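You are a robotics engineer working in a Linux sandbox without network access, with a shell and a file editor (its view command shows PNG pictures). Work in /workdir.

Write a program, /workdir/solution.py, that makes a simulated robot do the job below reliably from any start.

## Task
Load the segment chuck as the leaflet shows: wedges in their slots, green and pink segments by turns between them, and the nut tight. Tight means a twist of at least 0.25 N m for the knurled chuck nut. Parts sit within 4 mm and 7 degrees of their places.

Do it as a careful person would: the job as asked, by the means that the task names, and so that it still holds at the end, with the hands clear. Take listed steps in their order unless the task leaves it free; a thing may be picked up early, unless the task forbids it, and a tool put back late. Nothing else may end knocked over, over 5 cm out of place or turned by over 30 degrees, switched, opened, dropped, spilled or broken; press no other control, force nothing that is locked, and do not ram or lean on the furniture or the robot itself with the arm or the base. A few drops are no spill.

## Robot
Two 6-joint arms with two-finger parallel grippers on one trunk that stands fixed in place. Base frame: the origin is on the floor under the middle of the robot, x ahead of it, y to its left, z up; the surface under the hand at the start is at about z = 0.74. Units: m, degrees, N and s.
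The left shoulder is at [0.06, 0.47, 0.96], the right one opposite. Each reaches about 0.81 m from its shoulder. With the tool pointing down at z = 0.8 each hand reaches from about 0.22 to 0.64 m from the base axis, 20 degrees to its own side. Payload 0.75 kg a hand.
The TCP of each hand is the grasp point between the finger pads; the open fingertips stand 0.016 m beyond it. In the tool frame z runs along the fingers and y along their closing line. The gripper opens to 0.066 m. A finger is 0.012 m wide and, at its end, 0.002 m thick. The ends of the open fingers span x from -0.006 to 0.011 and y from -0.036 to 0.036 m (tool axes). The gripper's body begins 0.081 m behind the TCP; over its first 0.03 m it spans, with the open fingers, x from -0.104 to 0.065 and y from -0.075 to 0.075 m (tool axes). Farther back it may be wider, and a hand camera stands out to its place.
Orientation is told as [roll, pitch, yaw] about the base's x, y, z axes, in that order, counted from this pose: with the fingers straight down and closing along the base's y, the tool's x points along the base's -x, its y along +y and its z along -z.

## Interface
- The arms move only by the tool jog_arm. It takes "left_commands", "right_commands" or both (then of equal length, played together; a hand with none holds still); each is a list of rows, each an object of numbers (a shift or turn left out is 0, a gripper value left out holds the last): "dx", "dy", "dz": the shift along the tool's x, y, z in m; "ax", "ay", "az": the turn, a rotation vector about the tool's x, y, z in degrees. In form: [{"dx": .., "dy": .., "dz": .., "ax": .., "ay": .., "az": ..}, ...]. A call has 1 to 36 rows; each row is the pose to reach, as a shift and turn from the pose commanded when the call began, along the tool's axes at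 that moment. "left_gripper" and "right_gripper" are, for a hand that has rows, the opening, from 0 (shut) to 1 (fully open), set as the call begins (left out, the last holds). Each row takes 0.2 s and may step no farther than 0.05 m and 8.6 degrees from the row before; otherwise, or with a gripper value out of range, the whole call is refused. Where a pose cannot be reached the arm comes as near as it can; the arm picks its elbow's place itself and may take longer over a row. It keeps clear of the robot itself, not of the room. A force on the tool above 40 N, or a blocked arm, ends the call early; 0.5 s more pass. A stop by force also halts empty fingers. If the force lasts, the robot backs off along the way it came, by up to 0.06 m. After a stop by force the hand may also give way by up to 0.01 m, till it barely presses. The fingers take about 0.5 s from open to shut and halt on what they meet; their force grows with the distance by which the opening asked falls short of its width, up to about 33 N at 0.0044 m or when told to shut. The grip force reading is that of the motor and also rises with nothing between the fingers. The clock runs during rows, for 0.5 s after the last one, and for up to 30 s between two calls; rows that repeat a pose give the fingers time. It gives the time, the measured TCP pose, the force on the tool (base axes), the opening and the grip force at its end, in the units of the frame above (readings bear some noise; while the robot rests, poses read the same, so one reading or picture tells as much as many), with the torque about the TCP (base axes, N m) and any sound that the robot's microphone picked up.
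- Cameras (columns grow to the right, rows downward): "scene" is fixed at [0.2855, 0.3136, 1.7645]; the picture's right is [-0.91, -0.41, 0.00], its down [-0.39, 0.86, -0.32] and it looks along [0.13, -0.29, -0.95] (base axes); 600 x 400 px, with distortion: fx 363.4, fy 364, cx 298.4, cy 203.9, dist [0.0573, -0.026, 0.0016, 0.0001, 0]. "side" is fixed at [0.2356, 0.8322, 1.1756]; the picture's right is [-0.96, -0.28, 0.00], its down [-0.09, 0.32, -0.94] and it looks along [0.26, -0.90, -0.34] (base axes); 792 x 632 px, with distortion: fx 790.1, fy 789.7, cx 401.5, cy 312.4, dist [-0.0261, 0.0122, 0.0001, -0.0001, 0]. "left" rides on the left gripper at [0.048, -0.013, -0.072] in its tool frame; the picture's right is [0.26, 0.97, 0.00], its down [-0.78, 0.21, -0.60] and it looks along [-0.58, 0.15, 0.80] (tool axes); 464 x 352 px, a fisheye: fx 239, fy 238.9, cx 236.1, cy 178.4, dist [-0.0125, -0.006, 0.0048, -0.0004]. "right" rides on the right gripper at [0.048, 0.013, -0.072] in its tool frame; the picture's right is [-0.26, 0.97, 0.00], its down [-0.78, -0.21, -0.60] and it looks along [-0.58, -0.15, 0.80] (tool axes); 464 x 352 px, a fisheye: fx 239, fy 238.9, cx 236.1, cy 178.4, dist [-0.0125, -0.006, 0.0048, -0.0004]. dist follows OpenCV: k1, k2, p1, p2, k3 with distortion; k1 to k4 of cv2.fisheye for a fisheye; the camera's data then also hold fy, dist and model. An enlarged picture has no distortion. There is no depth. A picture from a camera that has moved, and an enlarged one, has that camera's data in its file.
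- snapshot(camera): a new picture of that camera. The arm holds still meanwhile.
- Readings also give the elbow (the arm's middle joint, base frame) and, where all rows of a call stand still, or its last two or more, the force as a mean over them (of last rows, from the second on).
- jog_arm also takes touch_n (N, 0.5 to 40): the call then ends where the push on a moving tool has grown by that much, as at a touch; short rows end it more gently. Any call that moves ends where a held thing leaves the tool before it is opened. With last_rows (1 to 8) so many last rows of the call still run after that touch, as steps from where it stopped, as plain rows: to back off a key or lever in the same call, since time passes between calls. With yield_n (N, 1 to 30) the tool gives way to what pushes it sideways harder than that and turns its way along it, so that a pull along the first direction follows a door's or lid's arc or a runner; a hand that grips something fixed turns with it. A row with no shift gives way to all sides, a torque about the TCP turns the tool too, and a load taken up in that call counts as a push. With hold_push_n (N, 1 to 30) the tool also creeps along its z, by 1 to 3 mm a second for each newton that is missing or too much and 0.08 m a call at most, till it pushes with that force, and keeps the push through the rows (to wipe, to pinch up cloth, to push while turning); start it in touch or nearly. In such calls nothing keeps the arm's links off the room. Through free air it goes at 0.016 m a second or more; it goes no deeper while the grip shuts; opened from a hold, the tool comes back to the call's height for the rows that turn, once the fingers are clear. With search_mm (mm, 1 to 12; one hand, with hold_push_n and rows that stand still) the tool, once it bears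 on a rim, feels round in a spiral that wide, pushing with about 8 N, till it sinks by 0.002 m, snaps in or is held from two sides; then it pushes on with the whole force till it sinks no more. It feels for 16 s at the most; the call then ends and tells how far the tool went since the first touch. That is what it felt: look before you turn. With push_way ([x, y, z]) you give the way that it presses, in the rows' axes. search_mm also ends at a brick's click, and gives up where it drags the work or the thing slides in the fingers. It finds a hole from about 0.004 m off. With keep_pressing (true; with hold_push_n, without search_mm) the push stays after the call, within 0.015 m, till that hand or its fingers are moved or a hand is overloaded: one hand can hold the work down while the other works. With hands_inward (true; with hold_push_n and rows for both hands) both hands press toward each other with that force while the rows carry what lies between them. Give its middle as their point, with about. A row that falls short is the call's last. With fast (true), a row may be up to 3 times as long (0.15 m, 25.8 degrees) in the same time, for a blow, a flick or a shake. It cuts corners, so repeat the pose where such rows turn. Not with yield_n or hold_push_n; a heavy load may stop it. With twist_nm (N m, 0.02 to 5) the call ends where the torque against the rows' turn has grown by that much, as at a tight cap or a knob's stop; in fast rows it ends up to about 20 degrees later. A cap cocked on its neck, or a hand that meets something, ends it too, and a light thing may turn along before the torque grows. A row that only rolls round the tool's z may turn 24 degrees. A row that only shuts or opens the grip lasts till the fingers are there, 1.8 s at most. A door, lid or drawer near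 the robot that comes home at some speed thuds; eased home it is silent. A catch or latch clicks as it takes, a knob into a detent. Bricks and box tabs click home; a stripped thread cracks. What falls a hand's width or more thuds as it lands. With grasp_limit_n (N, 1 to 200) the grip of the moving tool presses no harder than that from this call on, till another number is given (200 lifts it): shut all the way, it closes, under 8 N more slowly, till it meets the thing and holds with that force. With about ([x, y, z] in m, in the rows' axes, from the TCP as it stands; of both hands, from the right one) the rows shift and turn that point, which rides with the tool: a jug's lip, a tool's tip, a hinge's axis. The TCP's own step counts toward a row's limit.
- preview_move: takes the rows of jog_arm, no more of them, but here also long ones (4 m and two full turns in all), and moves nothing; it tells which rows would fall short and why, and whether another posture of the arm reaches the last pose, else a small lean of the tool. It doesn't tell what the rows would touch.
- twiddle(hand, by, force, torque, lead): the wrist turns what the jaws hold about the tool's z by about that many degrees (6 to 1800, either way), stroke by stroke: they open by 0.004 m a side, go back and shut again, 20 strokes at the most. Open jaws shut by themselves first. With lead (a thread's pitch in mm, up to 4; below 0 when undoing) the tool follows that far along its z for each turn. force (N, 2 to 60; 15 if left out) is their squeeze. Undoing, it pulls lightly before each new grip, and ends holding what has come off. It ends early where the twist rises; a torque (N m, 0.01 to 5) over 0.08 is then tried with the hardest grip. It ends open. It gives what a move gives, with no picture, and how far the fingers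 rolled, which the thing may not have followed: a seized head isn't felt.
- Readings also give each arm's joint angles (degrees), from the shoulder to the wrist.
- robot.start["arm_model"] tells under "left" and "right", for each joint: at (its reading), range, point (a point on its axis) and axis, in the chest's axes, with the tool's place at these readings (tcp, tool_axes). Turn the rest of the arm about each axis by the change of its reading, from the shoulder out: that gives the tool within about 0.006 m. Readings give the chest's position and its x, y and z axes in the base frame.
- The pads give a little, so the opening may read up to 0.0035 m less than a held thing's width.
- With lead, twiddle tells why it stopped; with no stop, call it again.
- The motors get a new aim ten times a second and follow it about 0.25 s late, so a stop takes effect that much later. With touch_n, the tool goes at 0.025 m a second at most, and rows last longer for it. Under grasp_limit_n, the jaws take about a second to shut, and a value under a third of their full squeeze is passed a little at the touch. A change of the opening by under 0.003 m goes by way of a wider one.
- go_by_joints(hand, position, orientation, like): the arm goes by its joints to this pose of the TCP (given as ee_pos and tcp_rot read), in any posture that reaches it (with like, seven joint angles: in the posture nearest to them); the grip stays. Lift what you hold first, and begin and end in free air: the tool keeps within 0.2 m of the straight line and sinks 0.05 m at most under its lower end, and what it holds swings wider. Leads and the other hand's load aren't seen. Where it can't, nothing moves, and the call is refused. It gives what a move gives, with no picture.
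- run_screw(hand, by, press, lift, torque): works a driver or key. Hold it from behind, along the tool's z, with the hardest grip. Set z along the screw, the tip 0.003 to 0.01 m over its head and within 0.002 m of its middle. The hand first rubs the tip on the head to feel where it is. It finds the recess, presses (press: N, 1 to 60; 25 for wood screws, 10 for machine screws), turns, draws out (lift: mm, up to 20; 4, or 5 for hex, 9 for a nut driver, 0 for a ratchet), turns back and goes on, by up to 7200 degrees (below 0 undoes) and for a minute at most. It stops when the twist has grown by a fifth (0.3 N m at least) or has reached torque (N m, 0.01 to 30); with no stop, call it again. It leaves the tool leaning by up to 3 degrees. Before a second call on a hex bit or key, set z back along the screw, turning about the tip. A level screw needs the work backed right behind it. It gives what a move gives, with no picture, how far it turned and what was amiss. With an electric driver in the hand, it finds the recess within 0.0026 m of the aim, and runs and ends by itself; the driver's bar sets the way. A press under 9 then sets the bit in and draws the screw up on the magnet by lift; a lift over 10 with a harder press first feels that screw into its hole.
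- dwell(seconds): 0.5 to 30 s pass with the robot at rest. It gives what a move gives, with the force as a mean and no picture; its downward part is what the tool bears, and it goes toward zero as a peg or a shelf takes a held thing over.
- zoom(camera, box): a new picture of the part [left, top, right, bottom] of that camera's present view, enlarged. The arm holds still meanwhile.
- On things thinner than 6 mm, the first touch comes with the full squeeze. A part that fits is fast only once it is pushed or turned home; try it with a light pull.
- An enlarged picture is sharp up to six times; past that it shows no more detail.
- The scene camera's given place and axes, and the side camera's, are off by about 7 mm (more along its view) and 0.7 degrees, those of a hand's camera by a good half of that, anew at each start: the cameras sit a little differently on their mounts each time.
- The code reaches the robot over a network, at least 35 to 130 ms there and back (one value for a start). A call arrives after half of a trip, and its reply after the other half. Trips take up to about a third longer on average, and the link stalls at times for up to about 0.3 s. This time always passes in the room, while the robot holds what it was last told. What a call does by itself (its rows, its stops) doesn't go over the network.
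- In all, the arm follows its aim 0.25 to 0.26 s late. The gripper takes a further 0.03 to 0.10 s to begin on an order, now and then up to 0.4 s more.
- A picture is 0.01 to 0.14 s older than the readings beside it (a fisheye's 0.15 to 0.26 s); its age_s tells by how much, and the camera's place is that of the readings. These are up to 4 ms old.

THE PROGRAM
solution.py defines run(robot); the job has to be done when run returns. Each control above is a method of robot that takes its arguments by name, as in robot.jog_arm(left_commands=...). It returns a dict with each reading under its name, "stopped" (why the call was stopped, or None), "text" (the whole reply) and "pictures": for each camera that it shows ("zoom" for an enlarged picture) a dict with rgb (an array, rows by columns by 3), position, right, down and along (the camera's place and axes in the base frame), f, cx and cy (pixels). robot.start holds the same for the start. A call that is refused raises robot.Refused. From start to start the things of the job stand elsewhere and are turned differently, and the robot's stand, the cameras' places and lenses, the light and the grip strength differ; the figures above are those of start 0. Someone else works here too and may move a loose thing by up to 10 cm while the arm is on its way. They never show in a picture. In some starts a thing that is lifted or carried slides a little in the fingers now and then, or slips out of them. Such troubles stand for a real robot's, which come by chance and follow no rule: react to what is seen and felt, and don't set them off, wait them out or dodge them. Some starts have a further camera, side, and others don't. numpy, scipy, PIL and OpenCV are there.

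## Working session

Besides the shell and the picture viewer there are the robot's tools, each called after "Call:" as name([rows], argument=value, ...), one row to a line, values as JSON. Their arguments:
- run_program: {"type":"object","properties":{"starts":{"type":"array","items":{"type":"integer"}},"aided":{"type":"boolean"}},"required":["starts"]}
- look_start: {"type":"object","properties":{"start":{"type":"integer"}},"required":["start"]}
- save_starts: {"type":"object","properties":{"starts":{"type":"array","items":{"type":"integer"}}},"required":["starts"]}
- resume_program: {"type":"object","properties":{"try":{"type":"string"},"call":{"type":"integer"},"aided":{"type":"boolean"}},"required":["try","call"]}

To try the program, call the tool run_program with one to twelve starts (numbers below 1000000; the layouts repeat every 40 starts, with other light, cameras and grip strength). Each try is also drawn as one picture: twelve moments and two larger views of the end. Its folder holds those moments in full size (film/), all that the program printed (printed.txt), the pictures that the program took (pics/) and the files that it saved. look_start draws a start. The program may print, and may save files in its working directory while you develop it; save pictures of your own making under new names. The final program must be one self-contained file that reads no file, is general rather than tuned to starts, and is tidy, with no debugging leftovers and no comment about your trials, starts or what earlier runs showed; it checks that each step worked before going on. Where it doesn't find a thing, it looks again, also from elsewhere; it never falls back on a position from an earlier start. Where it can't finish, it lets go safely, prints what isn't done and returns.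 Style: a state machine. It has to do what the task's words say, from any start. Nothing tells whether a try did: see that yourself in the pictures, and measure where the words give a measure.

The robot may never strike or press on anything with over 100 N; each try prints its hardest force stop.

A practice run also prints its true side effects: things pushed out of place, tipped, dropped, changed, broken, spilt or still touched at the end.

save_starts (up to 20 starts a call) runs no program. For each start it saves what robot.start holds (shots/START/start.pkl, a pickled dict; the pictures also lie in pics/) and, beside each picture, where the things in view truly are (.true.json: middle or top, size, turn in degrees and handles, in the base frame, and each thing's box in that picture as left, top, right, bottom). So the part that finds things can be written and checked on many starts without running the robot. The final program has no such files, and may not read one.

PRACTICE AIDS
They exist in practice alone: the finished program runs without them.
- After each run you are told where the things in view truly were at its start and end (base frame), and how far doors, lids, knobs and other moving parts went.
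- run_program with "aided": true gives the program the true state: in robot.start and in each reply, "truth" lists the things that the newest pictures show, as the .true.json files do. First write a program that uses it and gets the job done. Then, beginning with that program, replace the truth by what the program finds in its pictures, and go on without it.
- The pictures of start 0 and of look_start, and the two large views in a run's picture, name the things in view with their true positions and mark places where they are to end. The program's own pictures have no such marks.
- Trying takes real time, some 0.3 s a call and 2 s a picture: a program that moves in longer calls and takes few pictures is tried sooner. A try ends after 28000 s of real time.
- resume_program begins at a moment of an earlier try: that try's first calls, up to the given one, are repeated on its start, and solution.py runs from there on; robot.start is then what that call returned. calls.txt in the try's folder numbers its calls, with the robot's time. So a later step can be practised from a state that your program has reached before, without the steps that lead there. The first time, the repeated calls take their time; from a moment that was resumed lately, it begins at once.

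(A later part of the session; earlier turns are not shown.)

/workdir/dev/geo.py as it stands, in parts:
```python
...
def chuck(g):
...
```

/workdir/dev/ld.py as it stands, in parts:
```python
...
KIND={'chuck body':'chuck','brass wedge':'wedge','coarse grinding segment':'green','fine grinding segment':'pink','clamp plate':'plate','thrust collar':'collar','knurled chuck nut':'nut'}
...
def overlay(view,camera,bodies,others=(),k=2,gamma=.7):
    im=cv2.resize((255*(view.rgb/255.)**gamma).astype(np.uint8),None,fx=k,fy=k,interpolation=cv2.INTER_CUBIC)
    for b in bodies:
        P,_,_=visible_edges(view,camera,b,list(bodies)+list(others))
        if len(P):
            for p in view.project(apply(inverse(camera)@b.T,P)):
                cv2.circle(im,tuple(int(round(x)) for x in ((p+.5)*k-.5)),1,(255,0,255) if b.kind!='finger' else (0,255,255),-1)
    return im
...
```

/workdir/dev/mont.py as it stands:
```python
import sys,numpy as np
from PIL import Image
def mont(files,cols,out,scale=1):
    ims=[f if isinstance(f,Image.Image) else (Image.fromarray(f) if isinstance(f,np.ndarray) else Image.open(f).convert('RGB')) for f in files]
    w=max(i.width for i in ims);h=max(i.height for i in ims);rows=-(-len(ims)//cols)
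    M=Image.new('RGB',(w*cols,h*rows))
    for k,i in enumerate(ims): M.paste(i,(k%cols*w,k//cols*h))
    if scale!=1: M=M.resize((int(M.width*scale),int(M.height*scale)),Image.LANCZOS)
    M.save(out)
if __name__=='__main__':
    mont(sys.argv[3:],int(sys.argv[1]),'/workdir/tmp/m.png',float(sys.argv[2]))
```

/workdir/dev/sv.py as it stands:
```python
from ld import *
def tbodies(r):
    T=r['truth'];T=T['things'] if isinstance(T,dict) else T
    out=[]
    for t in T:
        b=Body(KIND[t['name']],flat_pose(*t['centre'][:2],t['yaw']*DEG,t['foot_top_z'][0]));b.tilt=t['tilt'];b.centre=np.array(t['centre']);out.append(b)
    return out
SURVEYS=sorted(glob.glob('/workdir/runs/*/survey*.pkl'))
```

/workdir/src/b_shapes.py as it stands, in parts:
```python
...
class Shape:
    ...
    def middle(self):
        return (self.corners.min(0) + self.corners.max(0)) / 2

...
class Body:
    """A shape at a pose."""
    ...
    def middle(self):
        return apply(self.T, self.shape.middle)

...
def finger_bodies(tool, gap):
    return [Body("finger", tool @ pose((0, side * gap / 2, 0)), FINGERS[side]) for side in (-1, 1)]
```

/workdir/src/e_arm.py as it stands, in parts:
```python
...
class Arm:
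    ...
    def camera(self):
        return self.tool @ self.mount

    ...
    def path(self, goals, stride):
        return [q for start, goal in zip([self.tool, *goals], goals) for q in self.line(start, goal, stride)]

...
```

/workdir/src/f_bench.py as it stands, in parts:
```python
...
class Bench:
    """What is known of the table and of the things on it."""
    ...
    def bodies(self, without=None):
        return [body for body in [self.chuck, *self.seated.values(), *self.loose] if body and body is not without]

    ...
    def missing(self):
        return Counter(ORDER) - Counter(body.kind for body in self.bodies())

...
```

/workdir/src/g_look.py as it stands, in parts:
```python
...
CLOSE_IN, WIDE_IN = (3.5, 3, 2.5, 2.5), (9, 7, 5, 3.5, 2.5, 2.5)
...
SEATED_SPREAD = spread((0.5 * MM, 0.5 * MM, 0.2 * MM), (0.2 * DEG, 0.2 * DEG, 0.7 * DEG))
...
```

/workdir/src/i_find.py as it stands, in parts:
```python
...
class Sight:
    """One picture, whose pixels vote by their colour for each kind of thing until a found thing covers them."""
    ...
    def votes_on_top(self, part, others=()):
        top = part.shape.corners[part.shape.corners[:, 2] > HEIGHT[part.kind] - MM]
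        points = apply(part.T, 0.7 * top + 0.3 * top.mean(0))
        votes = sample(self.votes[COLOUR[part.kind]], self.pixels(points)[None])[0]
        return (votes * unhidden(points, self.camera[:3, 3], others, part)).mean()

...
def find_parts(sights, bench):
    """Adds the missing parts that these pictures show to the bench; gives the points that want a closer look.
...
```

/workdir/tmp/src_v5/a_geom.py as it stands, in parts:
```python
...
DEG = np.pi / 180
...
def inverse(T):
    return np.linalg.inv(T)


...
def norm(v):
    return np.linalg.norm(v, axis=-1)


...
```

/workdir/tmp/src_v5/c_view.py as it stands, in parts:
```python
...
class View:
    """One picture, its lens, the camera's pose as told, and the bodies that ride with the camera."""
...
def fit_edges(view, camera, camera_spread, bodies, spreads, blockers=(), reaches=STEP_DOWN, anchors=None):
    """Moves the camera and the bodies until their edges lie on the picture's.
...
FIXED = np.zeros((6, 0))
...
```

```bash
cd /workdir; cat dev/hooks.py; cat dev/build.py; cat dev/summ.py; cat dev/slips.py
```

```text
# ======== development hooks
import sys, pickle, time, os, traceback, io
np.set_printoptions(linewidth=200, suppress=True, precision=2)
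_KIND={'chuck body':'chuck','brass wedge':'wedge','coarse grinding segment':'green','fine grinding segment':'pink','clamp plate':'plate','thrust collar':'collar','knurled chuck nut':'nut'}
_LOG=[];_S=dict(t=0,n=0,calls=0,pic=0)
def _things(r):
    T=r.get('truth');return T['things'] if isinstance(T,dict) else T
class _Robot:
    def __init__(s,r): s._r=r;s.start=r.start;s.Refused=r.Refused;_LOG.append(('start',{},r.start))
    def __getattr__(s,n):
        f=getattr(s._r,n)
        def g(**k):
            r=f(**k);_S['calls']+=1;_S['t']=r.get('t',_S['t']);_S['last']=r
            if r.get('pictures'): _S['lastpic']=r
            _LOG.append((n,k,{a:b for a,b in r.items() if a!='pictures'}))
            if r.get('stopped') or 'sound' in r or 'heard' in r.get('text',''): print('  !! call',_S['calls'],r.get('stopped'),[l for l in r['text'].split('\n') if 'sound' in l or 'heard' in l])
            return r
        return g
def _overlay(view,camera,bodies,k=1.5):
    im=cv2.resize((255*(view.rgb/255.)**.7).astype(np.uint8),None,fx=k,fy=k,interpolation=cv2.INTER_CUBIC)
    for b in bodies:
        P=visible_edges(view,camera,b,list(bodies))[0]
        if len(P):
            for p in view.project(apply(inverse(camera)@b.T,P)): cv2.circle(im,tuple(int(round(x)) for x in ((p+.5)*k-.5)),1,(255,0,255),-1)
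    return im
def _u(d): return np.r_[d[:3]/MM,d[3:]/DEG].round(1)
_look=look;_fit=fit_edges;_learn=Arm.learn;_ml=measure_load;_pic=Arm.picture
def _learn2(a,fit):
    _S['fit']=fit;_S['d']=difference(a.camera,fit.camera);_learn(a,fit)
Arm.learn=_learn2
def _pic2(a):
    v=_pic(a);_S['view']=v;return v
Arm.picture=_pic2
def measure_load(a,b,v):
    T=a.load.T;h=a.hold;s=_ml(a,b,v);_S['load']=f'load {s:.2f} {_u(difference(T,a.load.T))}'+(' SLID' if h is not a.hold else '');return s
def look(a,b,focus=None,view=None):
    _S.update(fit=None,load='');_S['n']+=1;n=_S['n'];t0=time.process_time()
    before=pickle.dumps(dict(cam=a.camera,room=a.camera_spread(),mount=a.mount,gap=a.gap,load=a.load and (a.load.kind,a.load.T),bodies=[(x.kind,x.T,x in b.loose,x is focus) for x in b.bodies()]))
    try: r=_look(a,b,focus,view)
    finally:
        v=_S['view'];f=_S['fit'];os.makedirs('looks',exist_ok=True)
        pickle.dump((pickle.loads(before),_S['lastpic']),open(f'looks/{n:03d}.pkl','wb'))
        v.riders=v.riders[:2]
        cv2.imwrite(f'looks/{n:03d}.jpg',_overlay(v,a.camera,b.bodies()+([a.load.at(a.tool@a.load.T)] if a.load else []))[...,::-1])
        print(f'  look {n} c{_S["calls"]} {a.side[0]}',_S['load'],'NOFIT' if f is None else f'cam {_u(_S["d"])} '+' '.join(f'{x.kind[:2]}{s:.2f}/{c:.0f}' for x,s,c in zip(f.bodies,f.support,f.counts) if c>25),f'{time.process_time()-t0:.1f}s')
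    return r
_follow=Arm.follow
def _follow2(a,path,*x,**k):
    q0=a.q;_follow(a,path,*x,**k)
    e=a.tool[:3,3]-a.true_pose(path[-1])[:3,3]
    print(f'    mv c{_S["calls"]} {len(path)}r to {(a.tool[:3,3]/MM-(0,0,740)).round(1)} err {(e/MM).round(1)} dq {((path[-1]-q0)/DEG).round(1)} eq {((a.q-path[-1])/DEG).round(2)} F {_S["last"][a.side+"_force"]} g {a.gap/MM:.1f}'+(f' foot {((a.tool@a.load.T)[2,3]-.74)/MM:.1f}' if a.load else ''))
Arm.follow=_follow2
def _wrap(name):
    f=getattr(Job,name)
    def g(s):
        print(f'== {name} t={_S["t"]} c{_S["calls"]}',(s.pick.arm.side,s.pick.part.kind,s.pick.part.T[:2,3],s.pick.place,'lean',round(np.arccos(np.clip(-(s.pick.part.T@s.pick.tool)[2,2],-1,1))/DEG),'w',s.pick.width,'cost',round(s.pick.cost,1)) if name=='take' else '',flush=True)
        return f(s)
    setattr(Job,name,g)
for _n in STATES if 'STATES' in globals() else [n for n in 'survey calibrate plan take drag seat set_down start_nut reach_nut turn_nut tighten recover inspect finish give_up search'.split() if hasattr(Job,n)]: _wrap(_n)
_ph=Job.press_home
def _ph2(s,arm,goal):
    r=_ph(s,arm,goal);print('  home',r,_u(difference(goal,arm.tool@arm.load.T)));return r
Job.press_home=_ph2
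def _rel(b):
    T=_things(_S['lastpic']);c=[t for t in T if t['name']=='chuck body']
    if c:
        C=flat_pose(*c[0]['centre'][:2],c[0]['yaw']*DEG)
        print('  truth in chuck',' '.join(f"{_KIND[t['name']][:2]}(r{norm(p[:2])/MM:.0f} a{np.arctan2(p[1],p[0])/DEG:.0f} z{t['foot_top_z'][0]/MM-740:.0f} t{t['tilt']})" for t in T[1:] for p in [apply(inverse(C),t['centre'])] if norm(p[:2])<.11))
_plan=Job.plan
def _plan2(s):
    if s.bench.seated:
        k,b=list(s.bench.seated.items())[-1];print('  seated',k,_u(difference(s.bench.place_pose(k),b.T)))
        if _S['lastpic'].get('truth'): _rel(s.bench)
    return _plan(s)
Job.plan=_plan2
_tv=top_view;_fp=find_parts;_tg=try_guess
def top_view(r):
    v=_tv(r);pickle.dump((dict(rgb=v.rgb,f=v.focus[0],cx=v.centre[0],cy=v.centre[1],position=v.told[:3,3],right=-Y,down=-X,along=-UP),_S['lastpic'].get('truth')),open(f'top_{_S["calls"]:03d}.pkl','wb'));return v
def _bstate(b):
    bd=lambda x:x and (x.kind,x.T.copy())
    return dict(chuck=bd(b.chuck),leaflet=bd(b.leaflet),edge=b.edge,loose=[bd(x) for x in b.loose],seated={k:bd(x) for k,x in b.seated.items()})
def find_parts(ss,b):
    old=b.bodies();st=_bstate(b);t0=time.process_time();h=_fp(ss,b)
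    if len(ss)>1: pickle.dump((st,_S['n'],[s.camera for s in ss]),open(f'find_{_S["calls"]:03d}.pkl','wb'))
    ims=[_overlay(s.view,s.camera,b.bodies(),1.5 if len(ss)>1 else 1) for s in ss];cv2.imwrite(f'find_{_S["calls"]:03d}.jpg',np.hstack(ims)[...,::-1])
    new=[x for x in b.bodies() if x not in old]
    print('  found',len(new),[(x.kind,x.middle.round(3).tolist(),round(np.arccos(np.clip(x.T[2,2],-1,1))/DEG),x in b.loose) for x in new if len(ss)>1],'missing',dict(b.missing()),'hints',[p[:2].round(2).tolist() for p in h],'doubts',_S['job'].doubts,'lost',_S['job'].lost,'chuck',b.chuck and b.chuck.T[:2,3].round(3).tolist(),f'edge {b.edge:.3f} {time.process_time()-t0:.1f}s')
    if len(ss)>1 and _S['lastpic'].get('truth'): print('  truth',[(_KIND[t['name']],t['centre'],t['tilt']) for t in _things(_S['lastpic']) if t['tilt']>3 or any(norm(x.middle-t['centre'])<.02 for x in new)])
    return h
def _end(j):
    r=j.robot.snapshot(camera='scene')
    if not r.get('truth'): return
    T=_things(r);c=T[0];C=flat_pose(*c['centre'][:2],c['yaw']*DEG);worst=[0,0];bad=[];cols={}
    for t in T[1:]:
        k=_KIND[t['name']];p=apply(inverse(C),t['centre']);a=np.arctan2(p[1],p[0])/DEG;o=30*(k in('green','pink'))
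        n=round((a-o)/60);g=heading(np.array((n*60+o)*DEG))*dict(wedge=.064,green=.0775,pink=.0775).get(k,0)+UP*dict(wedge=.031,green=.058,pink=.058,plate=.059,collar=.076,nut=.090)[k]
        d=norm(p-g)/MM;e=np.hypot(t['tilt'],0 if k in ROUND else wrap((t['yaw']-c['yaw']-n*60-o)*DEG)/DEG)
        if d>3.5 or e>6: bad.append(f'{k}:{d:.0f}mm/{e:.0f}')
        else: worst=np.maximum(worst,(d,e))
        if o: cols[n%6]=k[0]
    print('END',''.join(cols.get(n,'-') for n in range(6)),worst.round(1) if len(bad)<15 else '','BAD' if bad else 'ok',*bad[:4])
_roll=Arm.roll
def _roll2(a,angle,*x,**k):
    r=_roll(a,angle,*x,**k);print(f'    roll c{_S["calls"]} {angle/DEG:.0f} q5 {a.q[5]/DEG:.0f} twist {a.twist:.2f} g {a.gap/MM:.1f} F {a.force}',r);return r
Arm.roll=_roll2
def run(robot):
    old=sys.stdout;sys.stdout=open('out.txt','w',buffering=1)
    try:
        _S['job']=j=Job(_Robot(robot));j.run(j.survey);_end(j)
    except BaseException: print(traceback.format_exc())
    finally:
        sys.stdout=old;pickle.dump(_LOG,open('log.pkl','wb'))
        print(''.join(l[:90].strip()+'; ' for l in open('out.txt') if l[0] not in ' =')[-200:])
def _dump(j,name):
    bd=lambda b:b and (b.kind,b.T)
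    d=dict(state=name,arms=[{k:(bd(v) if k=='load' else v) for k,v in vars(a).items() if k not in('robot','chain')} for a in j.arms],
      chuck=bd(j.bench.chuck),leaflet=j.bench.leaflet and j.bench.leaflet.T,edge=j.bench.edge,loose=[bd(b) for b in j.bench.loose],seated={k:bd(b) for k,b in j.bench.seated.items()},
      pick=j.pick and (j.pick.cost,j.arms.index(j.pick.arm),bd(j.pick.part),*j.pick[3:]),rest={k:v for k,v in vars(j).items() if k not in('robot','arms','bench','pick')})
    os.makedirs('states',exist_ok=True);pickle.dump(d,open(f'states/{_S["calls"]}_{name}.pkl','wb'))
def _restore(robot,f):
    d=pickle.load(open(f,'rb'));j=Job.__new__(Job);vars(j).update(d['rest']);j.robot=robot;bd=lambda b:b and Body(*b)
    st=pickle.load(open(f.split('/states')[0]+'/log.pkl','rb'))[0][2] if 'arm_model' not in robot.start else robot.start
    j.arms=[]
    for v in d['arms']:
        a=Arm.__new__(Arm);vars(a).update(v);a.robot=robot;a.chain=Chain(st['arm_model'][a.side],st['chest position']);a.load=bd(v['load']);j.arms.append(a)
    b=j.bench=Bench();b.chuck=bd(d['chuck']);b.leaflet=None if d['leaflet'] is None else Body('leaflet',d['leaflet']);b.edge=d['edge']
    b.loose=[bd(x) for x in d['loose']];b.seated={k:bd(x) for k,x in d['seated'].items()}
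    p=d['pick'];j.pick=p and Pick(p[0],j.arms[p[1]],min(b.bodies()+[bd(p[2])],key=lambda x:norm((x.T-p[2][1]).ravel())+(x.kind!=p[2][0])),*p[3:])
    _S['calls']=int(f.split('/')[-1].split('_')[0])
    return j,getattr(j,d['state'])
def _wrap2(name):
    f=getattr(Job,name)
    def g(s):
        _dump(s,name)
        if _S['t']>LIMIT: print('TIME LIMIT');return None
        return f(s)
    setattr(Job,name,g)
LIMIT=globals().get('LIMIT',1700)
for _n in [n for n in 'survey plan start_nut recover inspect seat set_down'.split() if hasattr(Job,n)]: _wrap2(_n)
if 'RESUME' in globals():
    def run(robot):
        old=sys.stdout;sys.stdout=open('out.txt','w',buffering=1)
        try:
            j,state=_restore(_Robot(robot),RESUME);_S['job']=j;j.run(state);_end(j)
        except BaseException: print(traceback.format_exc())
        finally:
            sys.stdout=old;pickle.dump(_LOG,open('log.pkl','wb'))
            print(''.join(l for l in open('out.txt') if l[0] not in ' =')[-600:])
import sys,glob
src=''.join(open(f).read() for f in sorted(glob.glob('/workdir/src/[a-y]_*.py')))
if 'final' not in sys.argv:
    for n in sys.argv[1:]: src+='\n'+open(f'/workdir/dev/{n}.py').read()
    src+=open('/workdir/dev/hooks.py').read()
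open('/workdir/solution.py','w').write(src);compile(src,'s','exec');print(len(src.split('\n')),'lines')
import re,sys
for run in sys.argv[1:]:
    out=[];cur=None
    for l in open(f'/workdir/runs/{run}/out.txt'):
        if l.startswith('== '):
            st=l.split()[1];t=float(l.split()[2][2:])
            if st=='take':
                m=re.search(r"\('(\w)\w+', '(\w\w)\w*', .*?\]\), (None|\('\w+', (\d)\)), 'lean', (\d+)",l)
                out.append(f"\n {t:.0f} {l.split()[3]} {m[1]} {m[2]}{m[4] or '-'} L{m[5]}" if len(out)%1==5 else f"| {t:.0f} {m[1]}.{m[2]}{m[4] or '-'} L{m[5]}")
            elif st not in('plan','seat','turn_nut'): out.append(st.upper()[:4]+(f'@{t:.0f}' if st in('tighten','inspect','finish') else ''))
        elif l.startswith('  home'): out.append('h' if 'True' in l else 'H!')
        elif 'SLID' in l: out.append('s')
        elif l.startswith('  retry'): out.append('R')
        elif l[0] not in ' T': out.append('['+re.sub(r'the (left|right) arm stopped in row \d+ .*?: ','',l.strip())[:46]+']')
    print(run,' '.join(out))
import pickle,glob,re,sys,numpy as np
for run in sorted(sum((glob.glob(f'/workdir/runs/{p}_*') for p in sys.argv[1:]),[])):
    try: L=pickle.load(open(run+'/log.pkl','rb'))
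    except Exception: continue
    g=None
    for i,(n,k,r) in enumerate(L):
        if n!='jog_arm': continue
        s='left' if 'left_commands' in k else 'right'
        if k.get(s+'_gripper')==0: g=(r['t'],np.array(r[s+'_ee_pos']),r[s+'_finger_gap'],i);lost=False
        elif s+'_gripper' in k: g=None
        if g and g[2]>.01 and not lost and (r[s+'_finger_gap']<.005 or 'left the tool' in (r.get('stopped') or '')):
            lost=True;p=np.array(r[s+'_ee_pos'])
            print(run[14:],i,s[0],f'w{g[2]*1e3:.0f} dt {r["t"]-g[0]:.1f} calls {i-g[3]} dz {(p-g[1])[2]*1e3:.0f} dxy {np.linalg.norm((p-g[1])[:2])*1e3:.0f} gap {r[s+"_finger_gap"]*1e3:.0f}',(r.get('stopped') or '')[:18],'thud' in r['text'],len(k[s+'_commands']))
```

```bash
cd /workdir; python3 dev/slips.py 010 016 017 | cut -c1-120; python3 dev/build.py; cat dev/st.py dev/sub.py
```

```text
010_start53 147 r w22 dt 1.7 calls 1 dz 19 dxy 2 gap 0  False 6
016_start101 495 l w38 dt 2.9 calls 2 dz 29 dxy 2 gap 0 stopped in row 3 ( False 20
016_start114 411 l w26 dt 5.5 calls 2 dz 122 dxy 108 gap 0 stopped in row 15  True 23
016_start116 515 r w42 dt 33.8 calls 15 dz 124 dxy 230 gap 0 stopped in row 5 ( False 7
016_start80 80 r w22 dt 1.8 calls 1 dz 19 dxy 0 gap 0  False 6
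016_start80 130 r w22 dt 5.8 calls 2 dz 62 dxy 128 gap 0 stopped in row 17  False 29
016_start97 166 r w22 dt 6.2 calls 2 dz 56 dxy 344 gap 0 stopped in row 19  False 22
017_start138 280 r w20 dt 1.3 calls 1 dz 17 dxy 2 gap 0 stopped in row 4 ( False 6
017_start138 311 r w20 dt 1.3 calls 1 dz 13 dxy 2 gap 0 stopped in row 4 ( False 6
017_start146 142 r w22 dt 4.3 calls 2 dz 68 dxy 2 gap 0 stopped in row 9 ( False 28
2295 lines
from ld import *
import time
class FR:
    def __init__(s,run): s.start=pickle.load(open(run+'/log.pkl','rb'))[0][2]
_h=open('/workdir/dev/hooks.py').read();_S={}
exec(_h[_h.index('def _restore'):_h.index('def _wrap2')])
def state(run,name):
    run='/workdir/runs/'+run;return _restore(FR(run),run+'/states/'+name+'.pkl')[0]
def sub(f,a,b,n=1):
    f='/workdir/src/'+f if '/' not in f else f
    s=open(f).read();assert s.count(a)>=1,(f,a);assert n==0 or s.count(a)==1,('many',f,a);open(f,'w').write(s.replace(a,b))
def between(f,a,b,new):
    f='/workdir/src/'+f if '/' not in f else f
    s=open(f).read();i=s.index(a);j=s.index(b,i) if b else len(s);open(f,'w').write(s[:i]+new+s[j:])
```

```bash
cd /workdir; ls runs/018_start200/*.pkl runs/018_start200/states | tr '\n' ' ' | sed 's#runs/018_start200/##g' | cut -c1-900; echo; grep -n "DROP\|drop\|found\|Trouble" runs/018_start200/out.txt | cut -c1-220 | head -24; cat dev/ld.py; cat dev/tsv.py | head -30
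```

```text
find_291.pkl find_443.pkl log.pkl top_011.pkl top_071.pkl top_207.pkl top_227.pkl top_287.pkl top_348.pkl top_439.pkl  states: 0_survey.pkl 102_plan.pkl 1033_set_down.pkl 1042_plan.pkl 1050_seat.pkl 1107_set_down.pkl 1117_plan.pkl 111_seat.pkl 1126_seat.pkl 1185_set_down.pkl 1196_plan.pkl 1205_seat.pkl 1254_set_down.pkl 125_plan.pkl 1264_plan.pkl 1272_seat.pkl 1321_set_down.pkl 1330_plan.pkl 1339_seat.pkl 134_seat.pkl 1386_set_down.pkl 1395_plan.pkl 1403_seat.pkl 1465_set_down.pkl 1476_plan.pkl 1485_seat.pkl 149_plan.pkl 1536_set_down.pkl 1546_plan.pkl 1554_seat.pkl 1564_recover.pkl 1566_set_down.pkl 1576_plan.pkl 161_seat.pkl 179_plan.pkl 188_seat.pkl 192_recover.pkl 196_survey.pkl 207_plan.pkl 20_plan.pkl 212_recover.pkl 216_survey.pkl 227_plan.pkl 237_seat.pkl 258_plan.pkl 268_seat.pkl 272_recover.pkl 276_survey.pkl 291_plan.pkl 29_set_down.pkl 301_seat.pkl 322_plan.pkl 330_seat.pkl 3

4:  found 15 [] missing {} hints [] doubts set() lost False chuck [0.521, -0.076] edge 0.248 1.9s
59:  found 15 [] missing {} hints [] doubts set() lost False chuck [0.351, -0.008] edge 0.248 1.8s
193:DROP wedge row 3/49 foot 69 r 454
195:Trouble: dropped.
200:  found 11 [] missing {} hints [] doubts set() lost False chuck [0.351, -0.008] edge 0.248 1.4s
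210:Trouble: the wedge does not show as it should.
215:  found 11 [] missing {} hints [] doubts set() lost False chuck [0.351, -0.008] edge 0.248 1.4s
264:DROP wedge row 17/20 foot 64 r 61
266:Trouble: dropped.
271:  found 9 [] missing {'wedge': 1} hints [[0.33, 0.06]] doubts set() lost False chuck [0.349, -0.008] edge 0.248 1.2s
277:  found 1 [('wedge', [0.337, 0.056, 0.771], 0, False)] missing {} hints [] doubts set() lost False chuck [0.349, -0.008] edge 0.248 2.0s
328:DROP green row 10/15 foot 64 r 125
330:Trouble: dropped.
335:  found 8 [] missing {} hints [] doubts set() lost False chuck [0.349, -0.008] edge 0.248 1.1s
419:DROP green row 9/14 foot 31 r 413
421:Trouble: dropped.
426:  found 6 [] missing {'green': 1} hints [[0.54, 0.3]] doubts set() lost False chuck [0.349, -0.008] edge 0.248 2.8s
432:  found 1 [('green', [0.539, 0.303, 0.753], 90, True)] missing {} hints [] doubts set() lost False chuck [0.349, -0.008] edge 0.248 0.4s
1612:Trouble: the left arm stopped in row 6 (left hand): the force on the tool passed its limit at 40 N (the readings are from after the stop); the commanded pose is now the measured one.
import glob,sys,pickle,json,os
sys.path.insert(0,'/workdir/dev')
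from mont import mont
for _f in sorted(glob.glob('/workdir/src/[a-y]_*.py')): exec(compile(open(_f).read(),_f,'exec'))
np.set_printoptions(linewidth=200,suppress=True,precision=2)
KIND={'chuck body':'chuck','brass wedge':'wedge','coarse grinding segment':'green','fine grinding segment':'pink','clamp plate':'plate','thrust collar':'collar','knurled chuck nut':'nut'}
def truth(s): return [Body(KIND[t['name']],flat_pose(*t['centre'][:2],t['yaw']*DEG)) for t in json.load(open(f'/workdir/shots/{s%40}/pics/000_scene.true.json'))['things']]
def overlay(view,camera,bodies,others=(),k=2,gamma=.7):
    im=cv2.resize((255*(view.rgb/255.)**gamma).astype(np.uint8),None,fx=k,fy=k,interpolation=cv2.INTER_CUBIC)
    for b in bodies:
        P,_,_=visible_edges(view,camera,b,list(bodies)+list(others))
        if len(P):
            for p in view.project(apply(inverse(camera)@b.T,P)):
                cv2.circle(im,tuple(int(round(x)) for x in ((p+.5)*k-.5)),1,(255,0,255) if b.kind!='finger' else (0,255,255),-1)
    return im
def rpy2R(r): return Rotation.from_euler('xyz',r,degrees=True).as_matrix()@np.diag([-1.,1,-1])
def toolof(r,a): return pose(r[a+'_ee_pos'],rpy2R(r[a+'_tcp_rot']))
from sv import *
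import time
class Replay:
    def __init__(s,P): s.P=P;s.start=P[0];s.order={(i*195,j*130):P[1+i*3+j] for i in range(3) for j in range(3)}
    def zoom(s,camera,box): return s.order[tuple(box[:2])]
def scene_survey(view,bench):
    sight=Sight(view,view.told)
    bench.edge=sight.near_edge()
    bench.leaflet=sight.find_leaflet();sight.cover(bench.leaflet,10)
    bench.loose=[]
    if not sight.find_chuck(bench): print('NO CHUCK')
    return sight.doubts(bench),find_parts([sight],bench),sight
if __name__=='__main__':
  for n,f in list(enumerate(SURVEYS))[int(sys.argv[1]):int(sys.argv[2]):int(sys.argv[3]) if len(sys.argv)>3 else 1]:
    P=pickle.load(open(f,'rb'));t0=time.time();V=top_view(Replay(P));B=tbodies(P[0]);t1=time.time()
    b=Bench();ins=[x for x in B[1:] if norm(x.T[:2,3]-B[0].T[:2,3])<.1]
    if ins:
        b.chuck=Body('chuck',B[0].T.copy())
        for x in ins:
            k=min((k for k in PLACES if k[0]=={'wedge':'slot','green':'pocket','pink':'pocket'}.get(x.kind,x.kind)),key=lambda k:norm((b.chuck.T@PLACES[k].pose-x.T)[:3,3]));b.seated[k]=x.at(x.T.copy())
        b.move_chuck(b.chuck.T@flat_pose(.05,.03,.3,0))
    d,h,S=scene_survey(V,b)
    U=[x for x in B if x.tilt<5];c=search_shift(V,V.told,U,[],grid((.03,.03,0),.002),2.)[0];cam=fit_edges(V,c,spread(.01,DEG),U,[FIXED]*len(U),reaches=WIDE_IN).camera
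    errs=[]
    for x in [b.chuck]+b.loose:
        p=V.on_plane(cam,V.project(apply(inverse(V.told),x.T[:3,3])),.74)
        t=min((t for t in B if t.kind==x.kind),key=lambda t:norm(t.T[:2,3]-p[:2]))
        errs.append((norm(t.T[:2,3]-p[:2])/MM,0 if x.kind in ROUND else abs(wrap(yaw_of(x.T)-yaw_of(t.T),np.pi/3 if x.kind=='chuck' and not ins else 2*np.pi))/DEG))
    errs=np.array(errs)
    print(n,f.split('runs/')[1][4:-4],f'edge {b.edge:.3f} leaf {b.leaflet.T[:2,3]} {yaw_of(b.leaflet.T)/DEG:.0f} ch {errs[0].round(1)} max {errs.max(0).round(1)}',dict(b.missing()),d,len(h),f'{t1-t0:.1f} {time.time()-t1:.1f}s',flush=True)
```

```bash
cd /workdir; cat > dev/tdoubt.py <<'E'
from ld import *
def mkbench(st):
    b=Bench();bd=lambda x:x and Body(x[0],x[1].copy())
    b.chuck=bd(st['chuck']);b.leaflet=bd(st['leaflet']);b.edge=st['edge'];b.loose=[bd(x) for x in st['loose']];b.seated={k:bd(x) for k,x in st['seated'].items()};return b
def sights(run,f):
    st,n,cams=pickle.load(open(f,'rb'));out=[]
    for k,cam in zip((n-1,n),cams):
        d,r=pickle.load(open(f'{run}/looks/{k:03d}.pkl','rb'));v=View(list(r['pictures'].values())[0]);v.riders=finger_bodies(inverse(d['mount']),d['gap']);out.append(Sight(v,cam))
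    return mkbench(st),out,r
def things(r):
    T=r['truth'];return T['things'] if isinstance(T,dict) else T
def good(part,T):
    t=min((t for t in T if KIND[t['name']]==part.kind),key=lambda t:norm(part.middle-t['centre']),default=None)
    return t is not None and norm(part.middle-t['centre'])<.012 and t['tilt']<4 and abs(part.middle[2]-t['centre'][2])<.004
if __name__=='__main__':
  for f in sorted(sum((glob.glob(f'/workdir/runs/{p}*/find_*.pkl') for p in sys.argv[1:]),[])):
    run=os.path.dirname(f);b,S,r=sights(run,f);parts=list(b.seated.values())
    if not parts or norm((S[0].camera[:3,3]-b.chuck.middle)[:2])>.25: continue
    res=[]
    for s in S:
        fit=fit_edges(s.view,s.camera,FIXED,parts,[SEATED_SPREAD]*len(parts),[b.chuck],CLOSE_IN)
        res.append([(su,c,s.votes_on_top(p,parts)) for p,su,c in zip(parts,fit.support,fit.counts)])
    print(f[14:-4],' '.join(p.kind[:1]+('' if good(p,things(r)) else 'BAD')+'/'.join(f'{x[i][0]*100:.0f}' if x[i][1]>=25 else '-' for x in res) for i,p in enumerate(parts)))
E
cd dev; python3 tdoubt.py 017 018 | cut -c1-200 | awk 'NR<=45'
```

```text
017_start138/find_480 w88/- w76/81 w94/92 w86/91
017_start142/find_310 wBAD89/- wBAD91/92 wBAD92/94 wBAD88/85 wBAD89/85 wBAD83/86 gBAD88/- gBAD93/93
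017_start142/find_314 wBAD92/- wBAD86/- wBAD89/91 wBAD88/94 wBAD92/85 wBAD90/92 gBAD88/- gBAD-/91
017_start142/find_326 wBAD88/85 wBAD83/96 wBAD87/91 wBAD-/93 wBAD92/85 wBAD89/87 gBAD89/95 gBAD90/93
018_start200/find_291 w83/90 w72/- w85/- wBAD68/63 w95/-
018_start201/find_382 wBAD79/- wBAD74/85 wBAD93/- wBAD87/27 wBAD-/84 gBAD85/94 gBAD63/67 gBAD78/88 pBAD86/94 pBAD83/-
018_start201/find_386 wBAD85/- wBAD-/91 wBAD-/86 wBAD85/21 wBAD-/90 gBAD-/96 gBAD65/65 gBAD85/77 pBAD85/95 pBAD89/-
018_start201/find_390 wBAD85/92 wBAD68/81 wBAD79/88 wBAD82/55 wBAD85/- gBAD-/- gBAD64/66 gBAD90/82 pBAD88/91 pBAD-/96
018_start201/find_408 wBAD84/- wBAD-/89 wBAD-/85 wBAD83/22 wBAD-/87 gBAD-/97 gBAD64/65 gBAD87/72 pBAD89/95 pBAD86/-
018_start201/find_426 wBAD83/- wBAD-/89 wBAD-/86 wBAD85/21 wBAD-/88 gBAD-/96 gBAD63/66 gBAD86/73 pBAD84/95 pBAD83/-
018_start201/find_430 wBAD93/93 wBAD69/80 wBAD86/- wBAD87/61 wBAD85/- gBAD95/- gBAD62/66 gBAD86/87 pBAD79/91 pBAD95/96
018_start201/find_448 wBAD84/- wBAD-/88 wBAD-/87 wBAD86/21 wBAD-/88 gBAD-/96 gBAD63/65 gBAD85/73 pBAD85/95 pBAD86/-
018_start201/find_471 wBAD84/- wBAD-/90 wBAD-/84 wBAD86/19 wBAD-/89 gBAD-/98 gBAD64/66 gBAD85/69 pBAD87/95 pBAD85/-
018_start201/find_489 wBAD84/- wBAD-/87 wBAD-/86 wBAD86/22 wBAD-/89 gBAD-/94 gBAD64/65 gBAD84/77 pBAD86/94 pBAD86/-
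018_start201/find_507 wBAD86/- wBAD-/89 wBAD-/85 wBAD81/21 wBAD-/87 gBAD-/98 gBAD63/65 gBAD84/70 pBAD89/95 pBAD86/-
018_start201/find_525 wBAD85/- wBAD-/86 wBAD-/86 wBAD85/22 wBAD-/86 gBAD-/96 gBAD63/66 gBAD87/78 pBAD90/95 pBAD83/-
018_start201/find_543 wBAD84/- wBAD-/91 wBAD-/87 wBAD87/21 wBAD-/88 gBAD-/94 gBAD63/65 gBAD85/80 pBAD91/94 pBAD83/-
018_start202/find_1000 wBAD-/- wBAD-/- wBAD83/- wBAD-/- wBAD78/93 wBAD-/82 gBAD84/87 gBAD-/90 gBAD82/89 pBAD-/83 pBAD91/90 pBAD96/92 pBAD81/79 cBAD85/90
018_start202/find_1006 wBAD86/87 wBAD-/- wBAD-/- wBAD75/- wBAD-/- wBAD-/- gBAD94/- gBAD-/- gBAD82/85 pBAD-/93 pBAD86/- pBAD85/- pBAD75/77 cBAD77/74
018_start202/find_1011 wBAD-/91 wBAD-/- wBAD82/- wBAD90/- wBAD-/82 wBAD-/- gBAD82/85 gBAD84/- gBAD92/89 pBAD83/88 pBAD87/83 pBAD90/93 pBAD76/82 cBAD88/85
018_start202/find_1029 wBAD-/- wBAD-/- wBAD79/- wBAD-/- wBAD76/87 wBAD-/77 gBAD84/87 gBAD-/90 gBAD81/92 pBAD-/83 pBAD90/92 pBAD95/92 pBAD81/74 cBAD84/91
018_start202/find_1047 wBAD-/- wBAD-/- wBAD82/- wBAD-/- wBAD76/88 wBAD-/78 gBAD84/87 gBAD-/91 gBAD84/90 pBAD-/84 pBAD90/92 pBAD95/92 pBAD82/76 cBAD87/92
018_start202/find_1053 wBAD86/90 wBAD-/- wBAD-/- wBAD72/- wBAD-/- wBAD-/- gBAD95/- gBAD-/- gBAD80/85 pBAD-/93 pBAD85/- pBAD87/- pBAD74/79 cBAD76/72
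018_start202/find_1058 wBAD-/86 wBAD-/- wBAD82/- wBAD93/- wBAD-/88 wBAD-/- gBAD81/84 gBAD84/- gBAD-/88 pBAD85/87 pBAD89/83 pBAD89/93 pBAD77/81 cBAD89/89
018_start202/find_1076 wBAD-/- wBAD-/- wBAD79/- wBAD-/- wBAD75/89 wBAD-/73 gBAD84/86 gBAD-/90 gBAD82/88 pBAD-/85 pBAD91/92 pBAD95/93 pBAD82/75 cBAD84/89
018_start202/find_1082 wBAD92/89 wBAD-/- wBAD-/- wBAD79/- wBAD-/- wBAD-/- gBAD94/- gBAD-/- gBAD81/83 pBAD-/93 pBAD88/- pBAD89/- pBAD76/78 cBAD77/74
018_start202/find_1087 wBAD-/90 wBAD-/- wBAD80/- wBAD93/- wBAD-/86 wBAD-/- gBAD81/87 gBAD85/- gBAD-/87 pBAD83/86 pBAD88/83 pBAD89/94 pBAD77/81 cBAD89/88
018_start202/find_1105 wBAD-/- wBAD-/- wBAD79/- wBAD-/- wBAD76/91 wBAD-/77 gBAD82/87 gBAD-/91 gBAD81/92 pBAD-/85 pBAD90/92 pBAD95/92 pBAD81/77 cBAD80/91
018_start202/find_1123 wBAD-/- wBAD-/- wBAD80/- wBAD-/- wBAD77/86 wBAD-/75 gBAD83/87 gBAD-/91 gBAD80/88 pBAD-/83 pBAD91/92 pBAD96/92 pBAD82/76 cBAD86/92
018_start202/find_329 wBAD82/92 wBAD89/84 wBAD-/71 wBAD95/90 wBAD-/82 wBAD87/90 gBAD81/91
018_start202/find_333 wBAD88/90 wBAD-/89 wBAD-/85 wBAD87/90 wBAD90/83 wBAD89/94 gBAD85/89
018_start202/find_342 wBAD76/- wBAD37/58 wBAD85/79 wBAD-/86 wBAD-/91 wBAD-/87 gBAD-/76
018_start202/find_347 wBAD88/92 wBAD72/88 wBAD85/80 wBAD88/88 wBAD84/- wBAD88/87 gBAD86/-
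018_start202/find_356 wBAD79/- wBAD34/38 wBAD95/86 wBAD79/85 wBAD-/88 wBAD77/84 gBAD-/90
018_start202/find_362 wBAD89/86 wBAD82/89 wBAD68/- wBAD89/89 wBAD88/- wBAD86/92 gBAD82/88
018_start202/find_913 wBAD-/- wBAD-/- wBAD79/- wBAD-/- wBAD79/88 wBAD-/80 gBAD85/87 gBAD-/91 gBAD81/91 pBAD-/84 pBAD87/88 pBAD94/91 pBAD80/75 cBAD81/88
018_start202/find_919 wBAD79/88 wBAD-/- wBAD-/- wBAD77/- wBAD-/- wBAD-/- gBAD94/- gBAD-/- gBAD80/85 pBAD-/94 pBAD85/- pBAD87/- pBAD75/78 cBAD76/74
018_start202/find_924 wBAD-/- wBAD-/- wBAD83/- wBAD-/- wBAD-/86 wBAD-/- gBAD80/80 gBAD81/- gBAD92/89 pBAD84/86 pBAD84/83 pBAD90/92 pBAD77/81 cBAD88/89
018_start202/find_942 wBAD-/- wBAD-/- wBAD82/- wBAD-/- wBAD77/92 wBAD-/72 gBAD84/87 gBAD-/92 gBAD81/89 pBAD-/83 pBAD88/89 pBAD95/92 pBAD80/76 cBAD84/90
018_start202/find_948 wBAD78/87 wBAD-/- wBAD-/- wBAD72/- wBAD-/- wBAD-/- gBAD95/- gBAD-/- gBAD82/83 pBAD-/92 pBAD86/- pBAD88/- pBAD77/77 cBAD77/73
018_start202/find_953 wBAD-/- wBAD-/- wBAD81/- wBAD-/- wBAD-/88 wBAD-/- gBAD82/84 gBAD85/- gBAD91/87 pBAD82/87 pBAD88/85 pBAD90/94 pBAD77/82 cBAD90/87
018_start202/find_971 wBAD-/- wBAD-/- wBAD77/- wBAD-/- wBAD80/88 wBAD-/81 gBAD85/87 gBAD-/91 gBAD83/90 pBAD-/85 pBAD90/91 pBAD95/93 pBAD81/78 cBAD84/91
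018_start202/find_977 wBAD90/88 wBAD-/- wBAD-/- wBAD81/- wBAD-/- wBAD-/- gBAD94/- gBAD-/- gBAD81/85 pBAD-/92 pBAD88/- pBAD88/- pBAD74/77 cBAD75/69
018_start202/find_982 wBAD-/81 wBAD-/- wBAD82/- wBAD92/- wBAD-/90 wBAD-/- gBAD80/82 gBAD86/- gBAD92/89 pBAD82/86 pBAD87/84 pBAD90/94 pBAD75/81 cBAD90/88
018_start203/find_310 wBAD82/86 wBAD94/88 wBAD85/87 wBAD88/87 wBAD83/82 wBAD-/87 gBAD81/82
```

```bash
cd /workdir/dev; cat > t2.py <<'E'
from tdoubt import *
import time
run='/workdir/runs/'+sys.argv[1];b,S,r=sights(run,f'{run}/find_{sys.argv[2]}.pkl')
ks=list(b.seated)
for i in sys.argv[3:]: del b.seated[ks[int(i)]]
old=b.bodies();t0=time.time()
_tg=try_guess
LOG=[]
def try_guess(s,b,body,f):
    x=_tg(s,b,body,f);LOG.append(x);return x
print(find_parts(S,b),time.time()-t0,b.missing())
for x in b.bodies():
    if x not in old: print(x.kind,x.middle*1e3,np.arccos(x.T[2,2])/DEG,x in b.loose)
for x in sorted(LOG,key=lambda x:-x.merit)[:8]: print(f'{x.merit:.0f} {x.support:.2f}',x.body.kind,x.body.middle*1e3,round(np.arccos(np.clip(x.body.T[2,2],-1,1))/DEG))
print([(KIND[t['name']],t['centre'],t['tilt']) for t in things(r) if t['tilt']>3], things(r)[0]['centre'], b.chuck.T[:3,3]*1e3)
cv2.imwrite('/workdir/tmp/m.png',np.hstack([overlay(s.view,s.camera,b.bodies(),k=1.6) for s in S])[...,::-1])
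E
python3 t2.py 018_start200 291 3
```

```text
[] 3.8167951107025146 Counter()
wedge [337.41  55.72 771.37] 0.15328283262079498 False
wedge [392.62  38.39 779.17] 69.07648219622773 True
[('wedge', [0.39, 0.041, 0.777], 68)] [0.344, -0.003, 0.787] [349.17  -7.71 740.  ]
```

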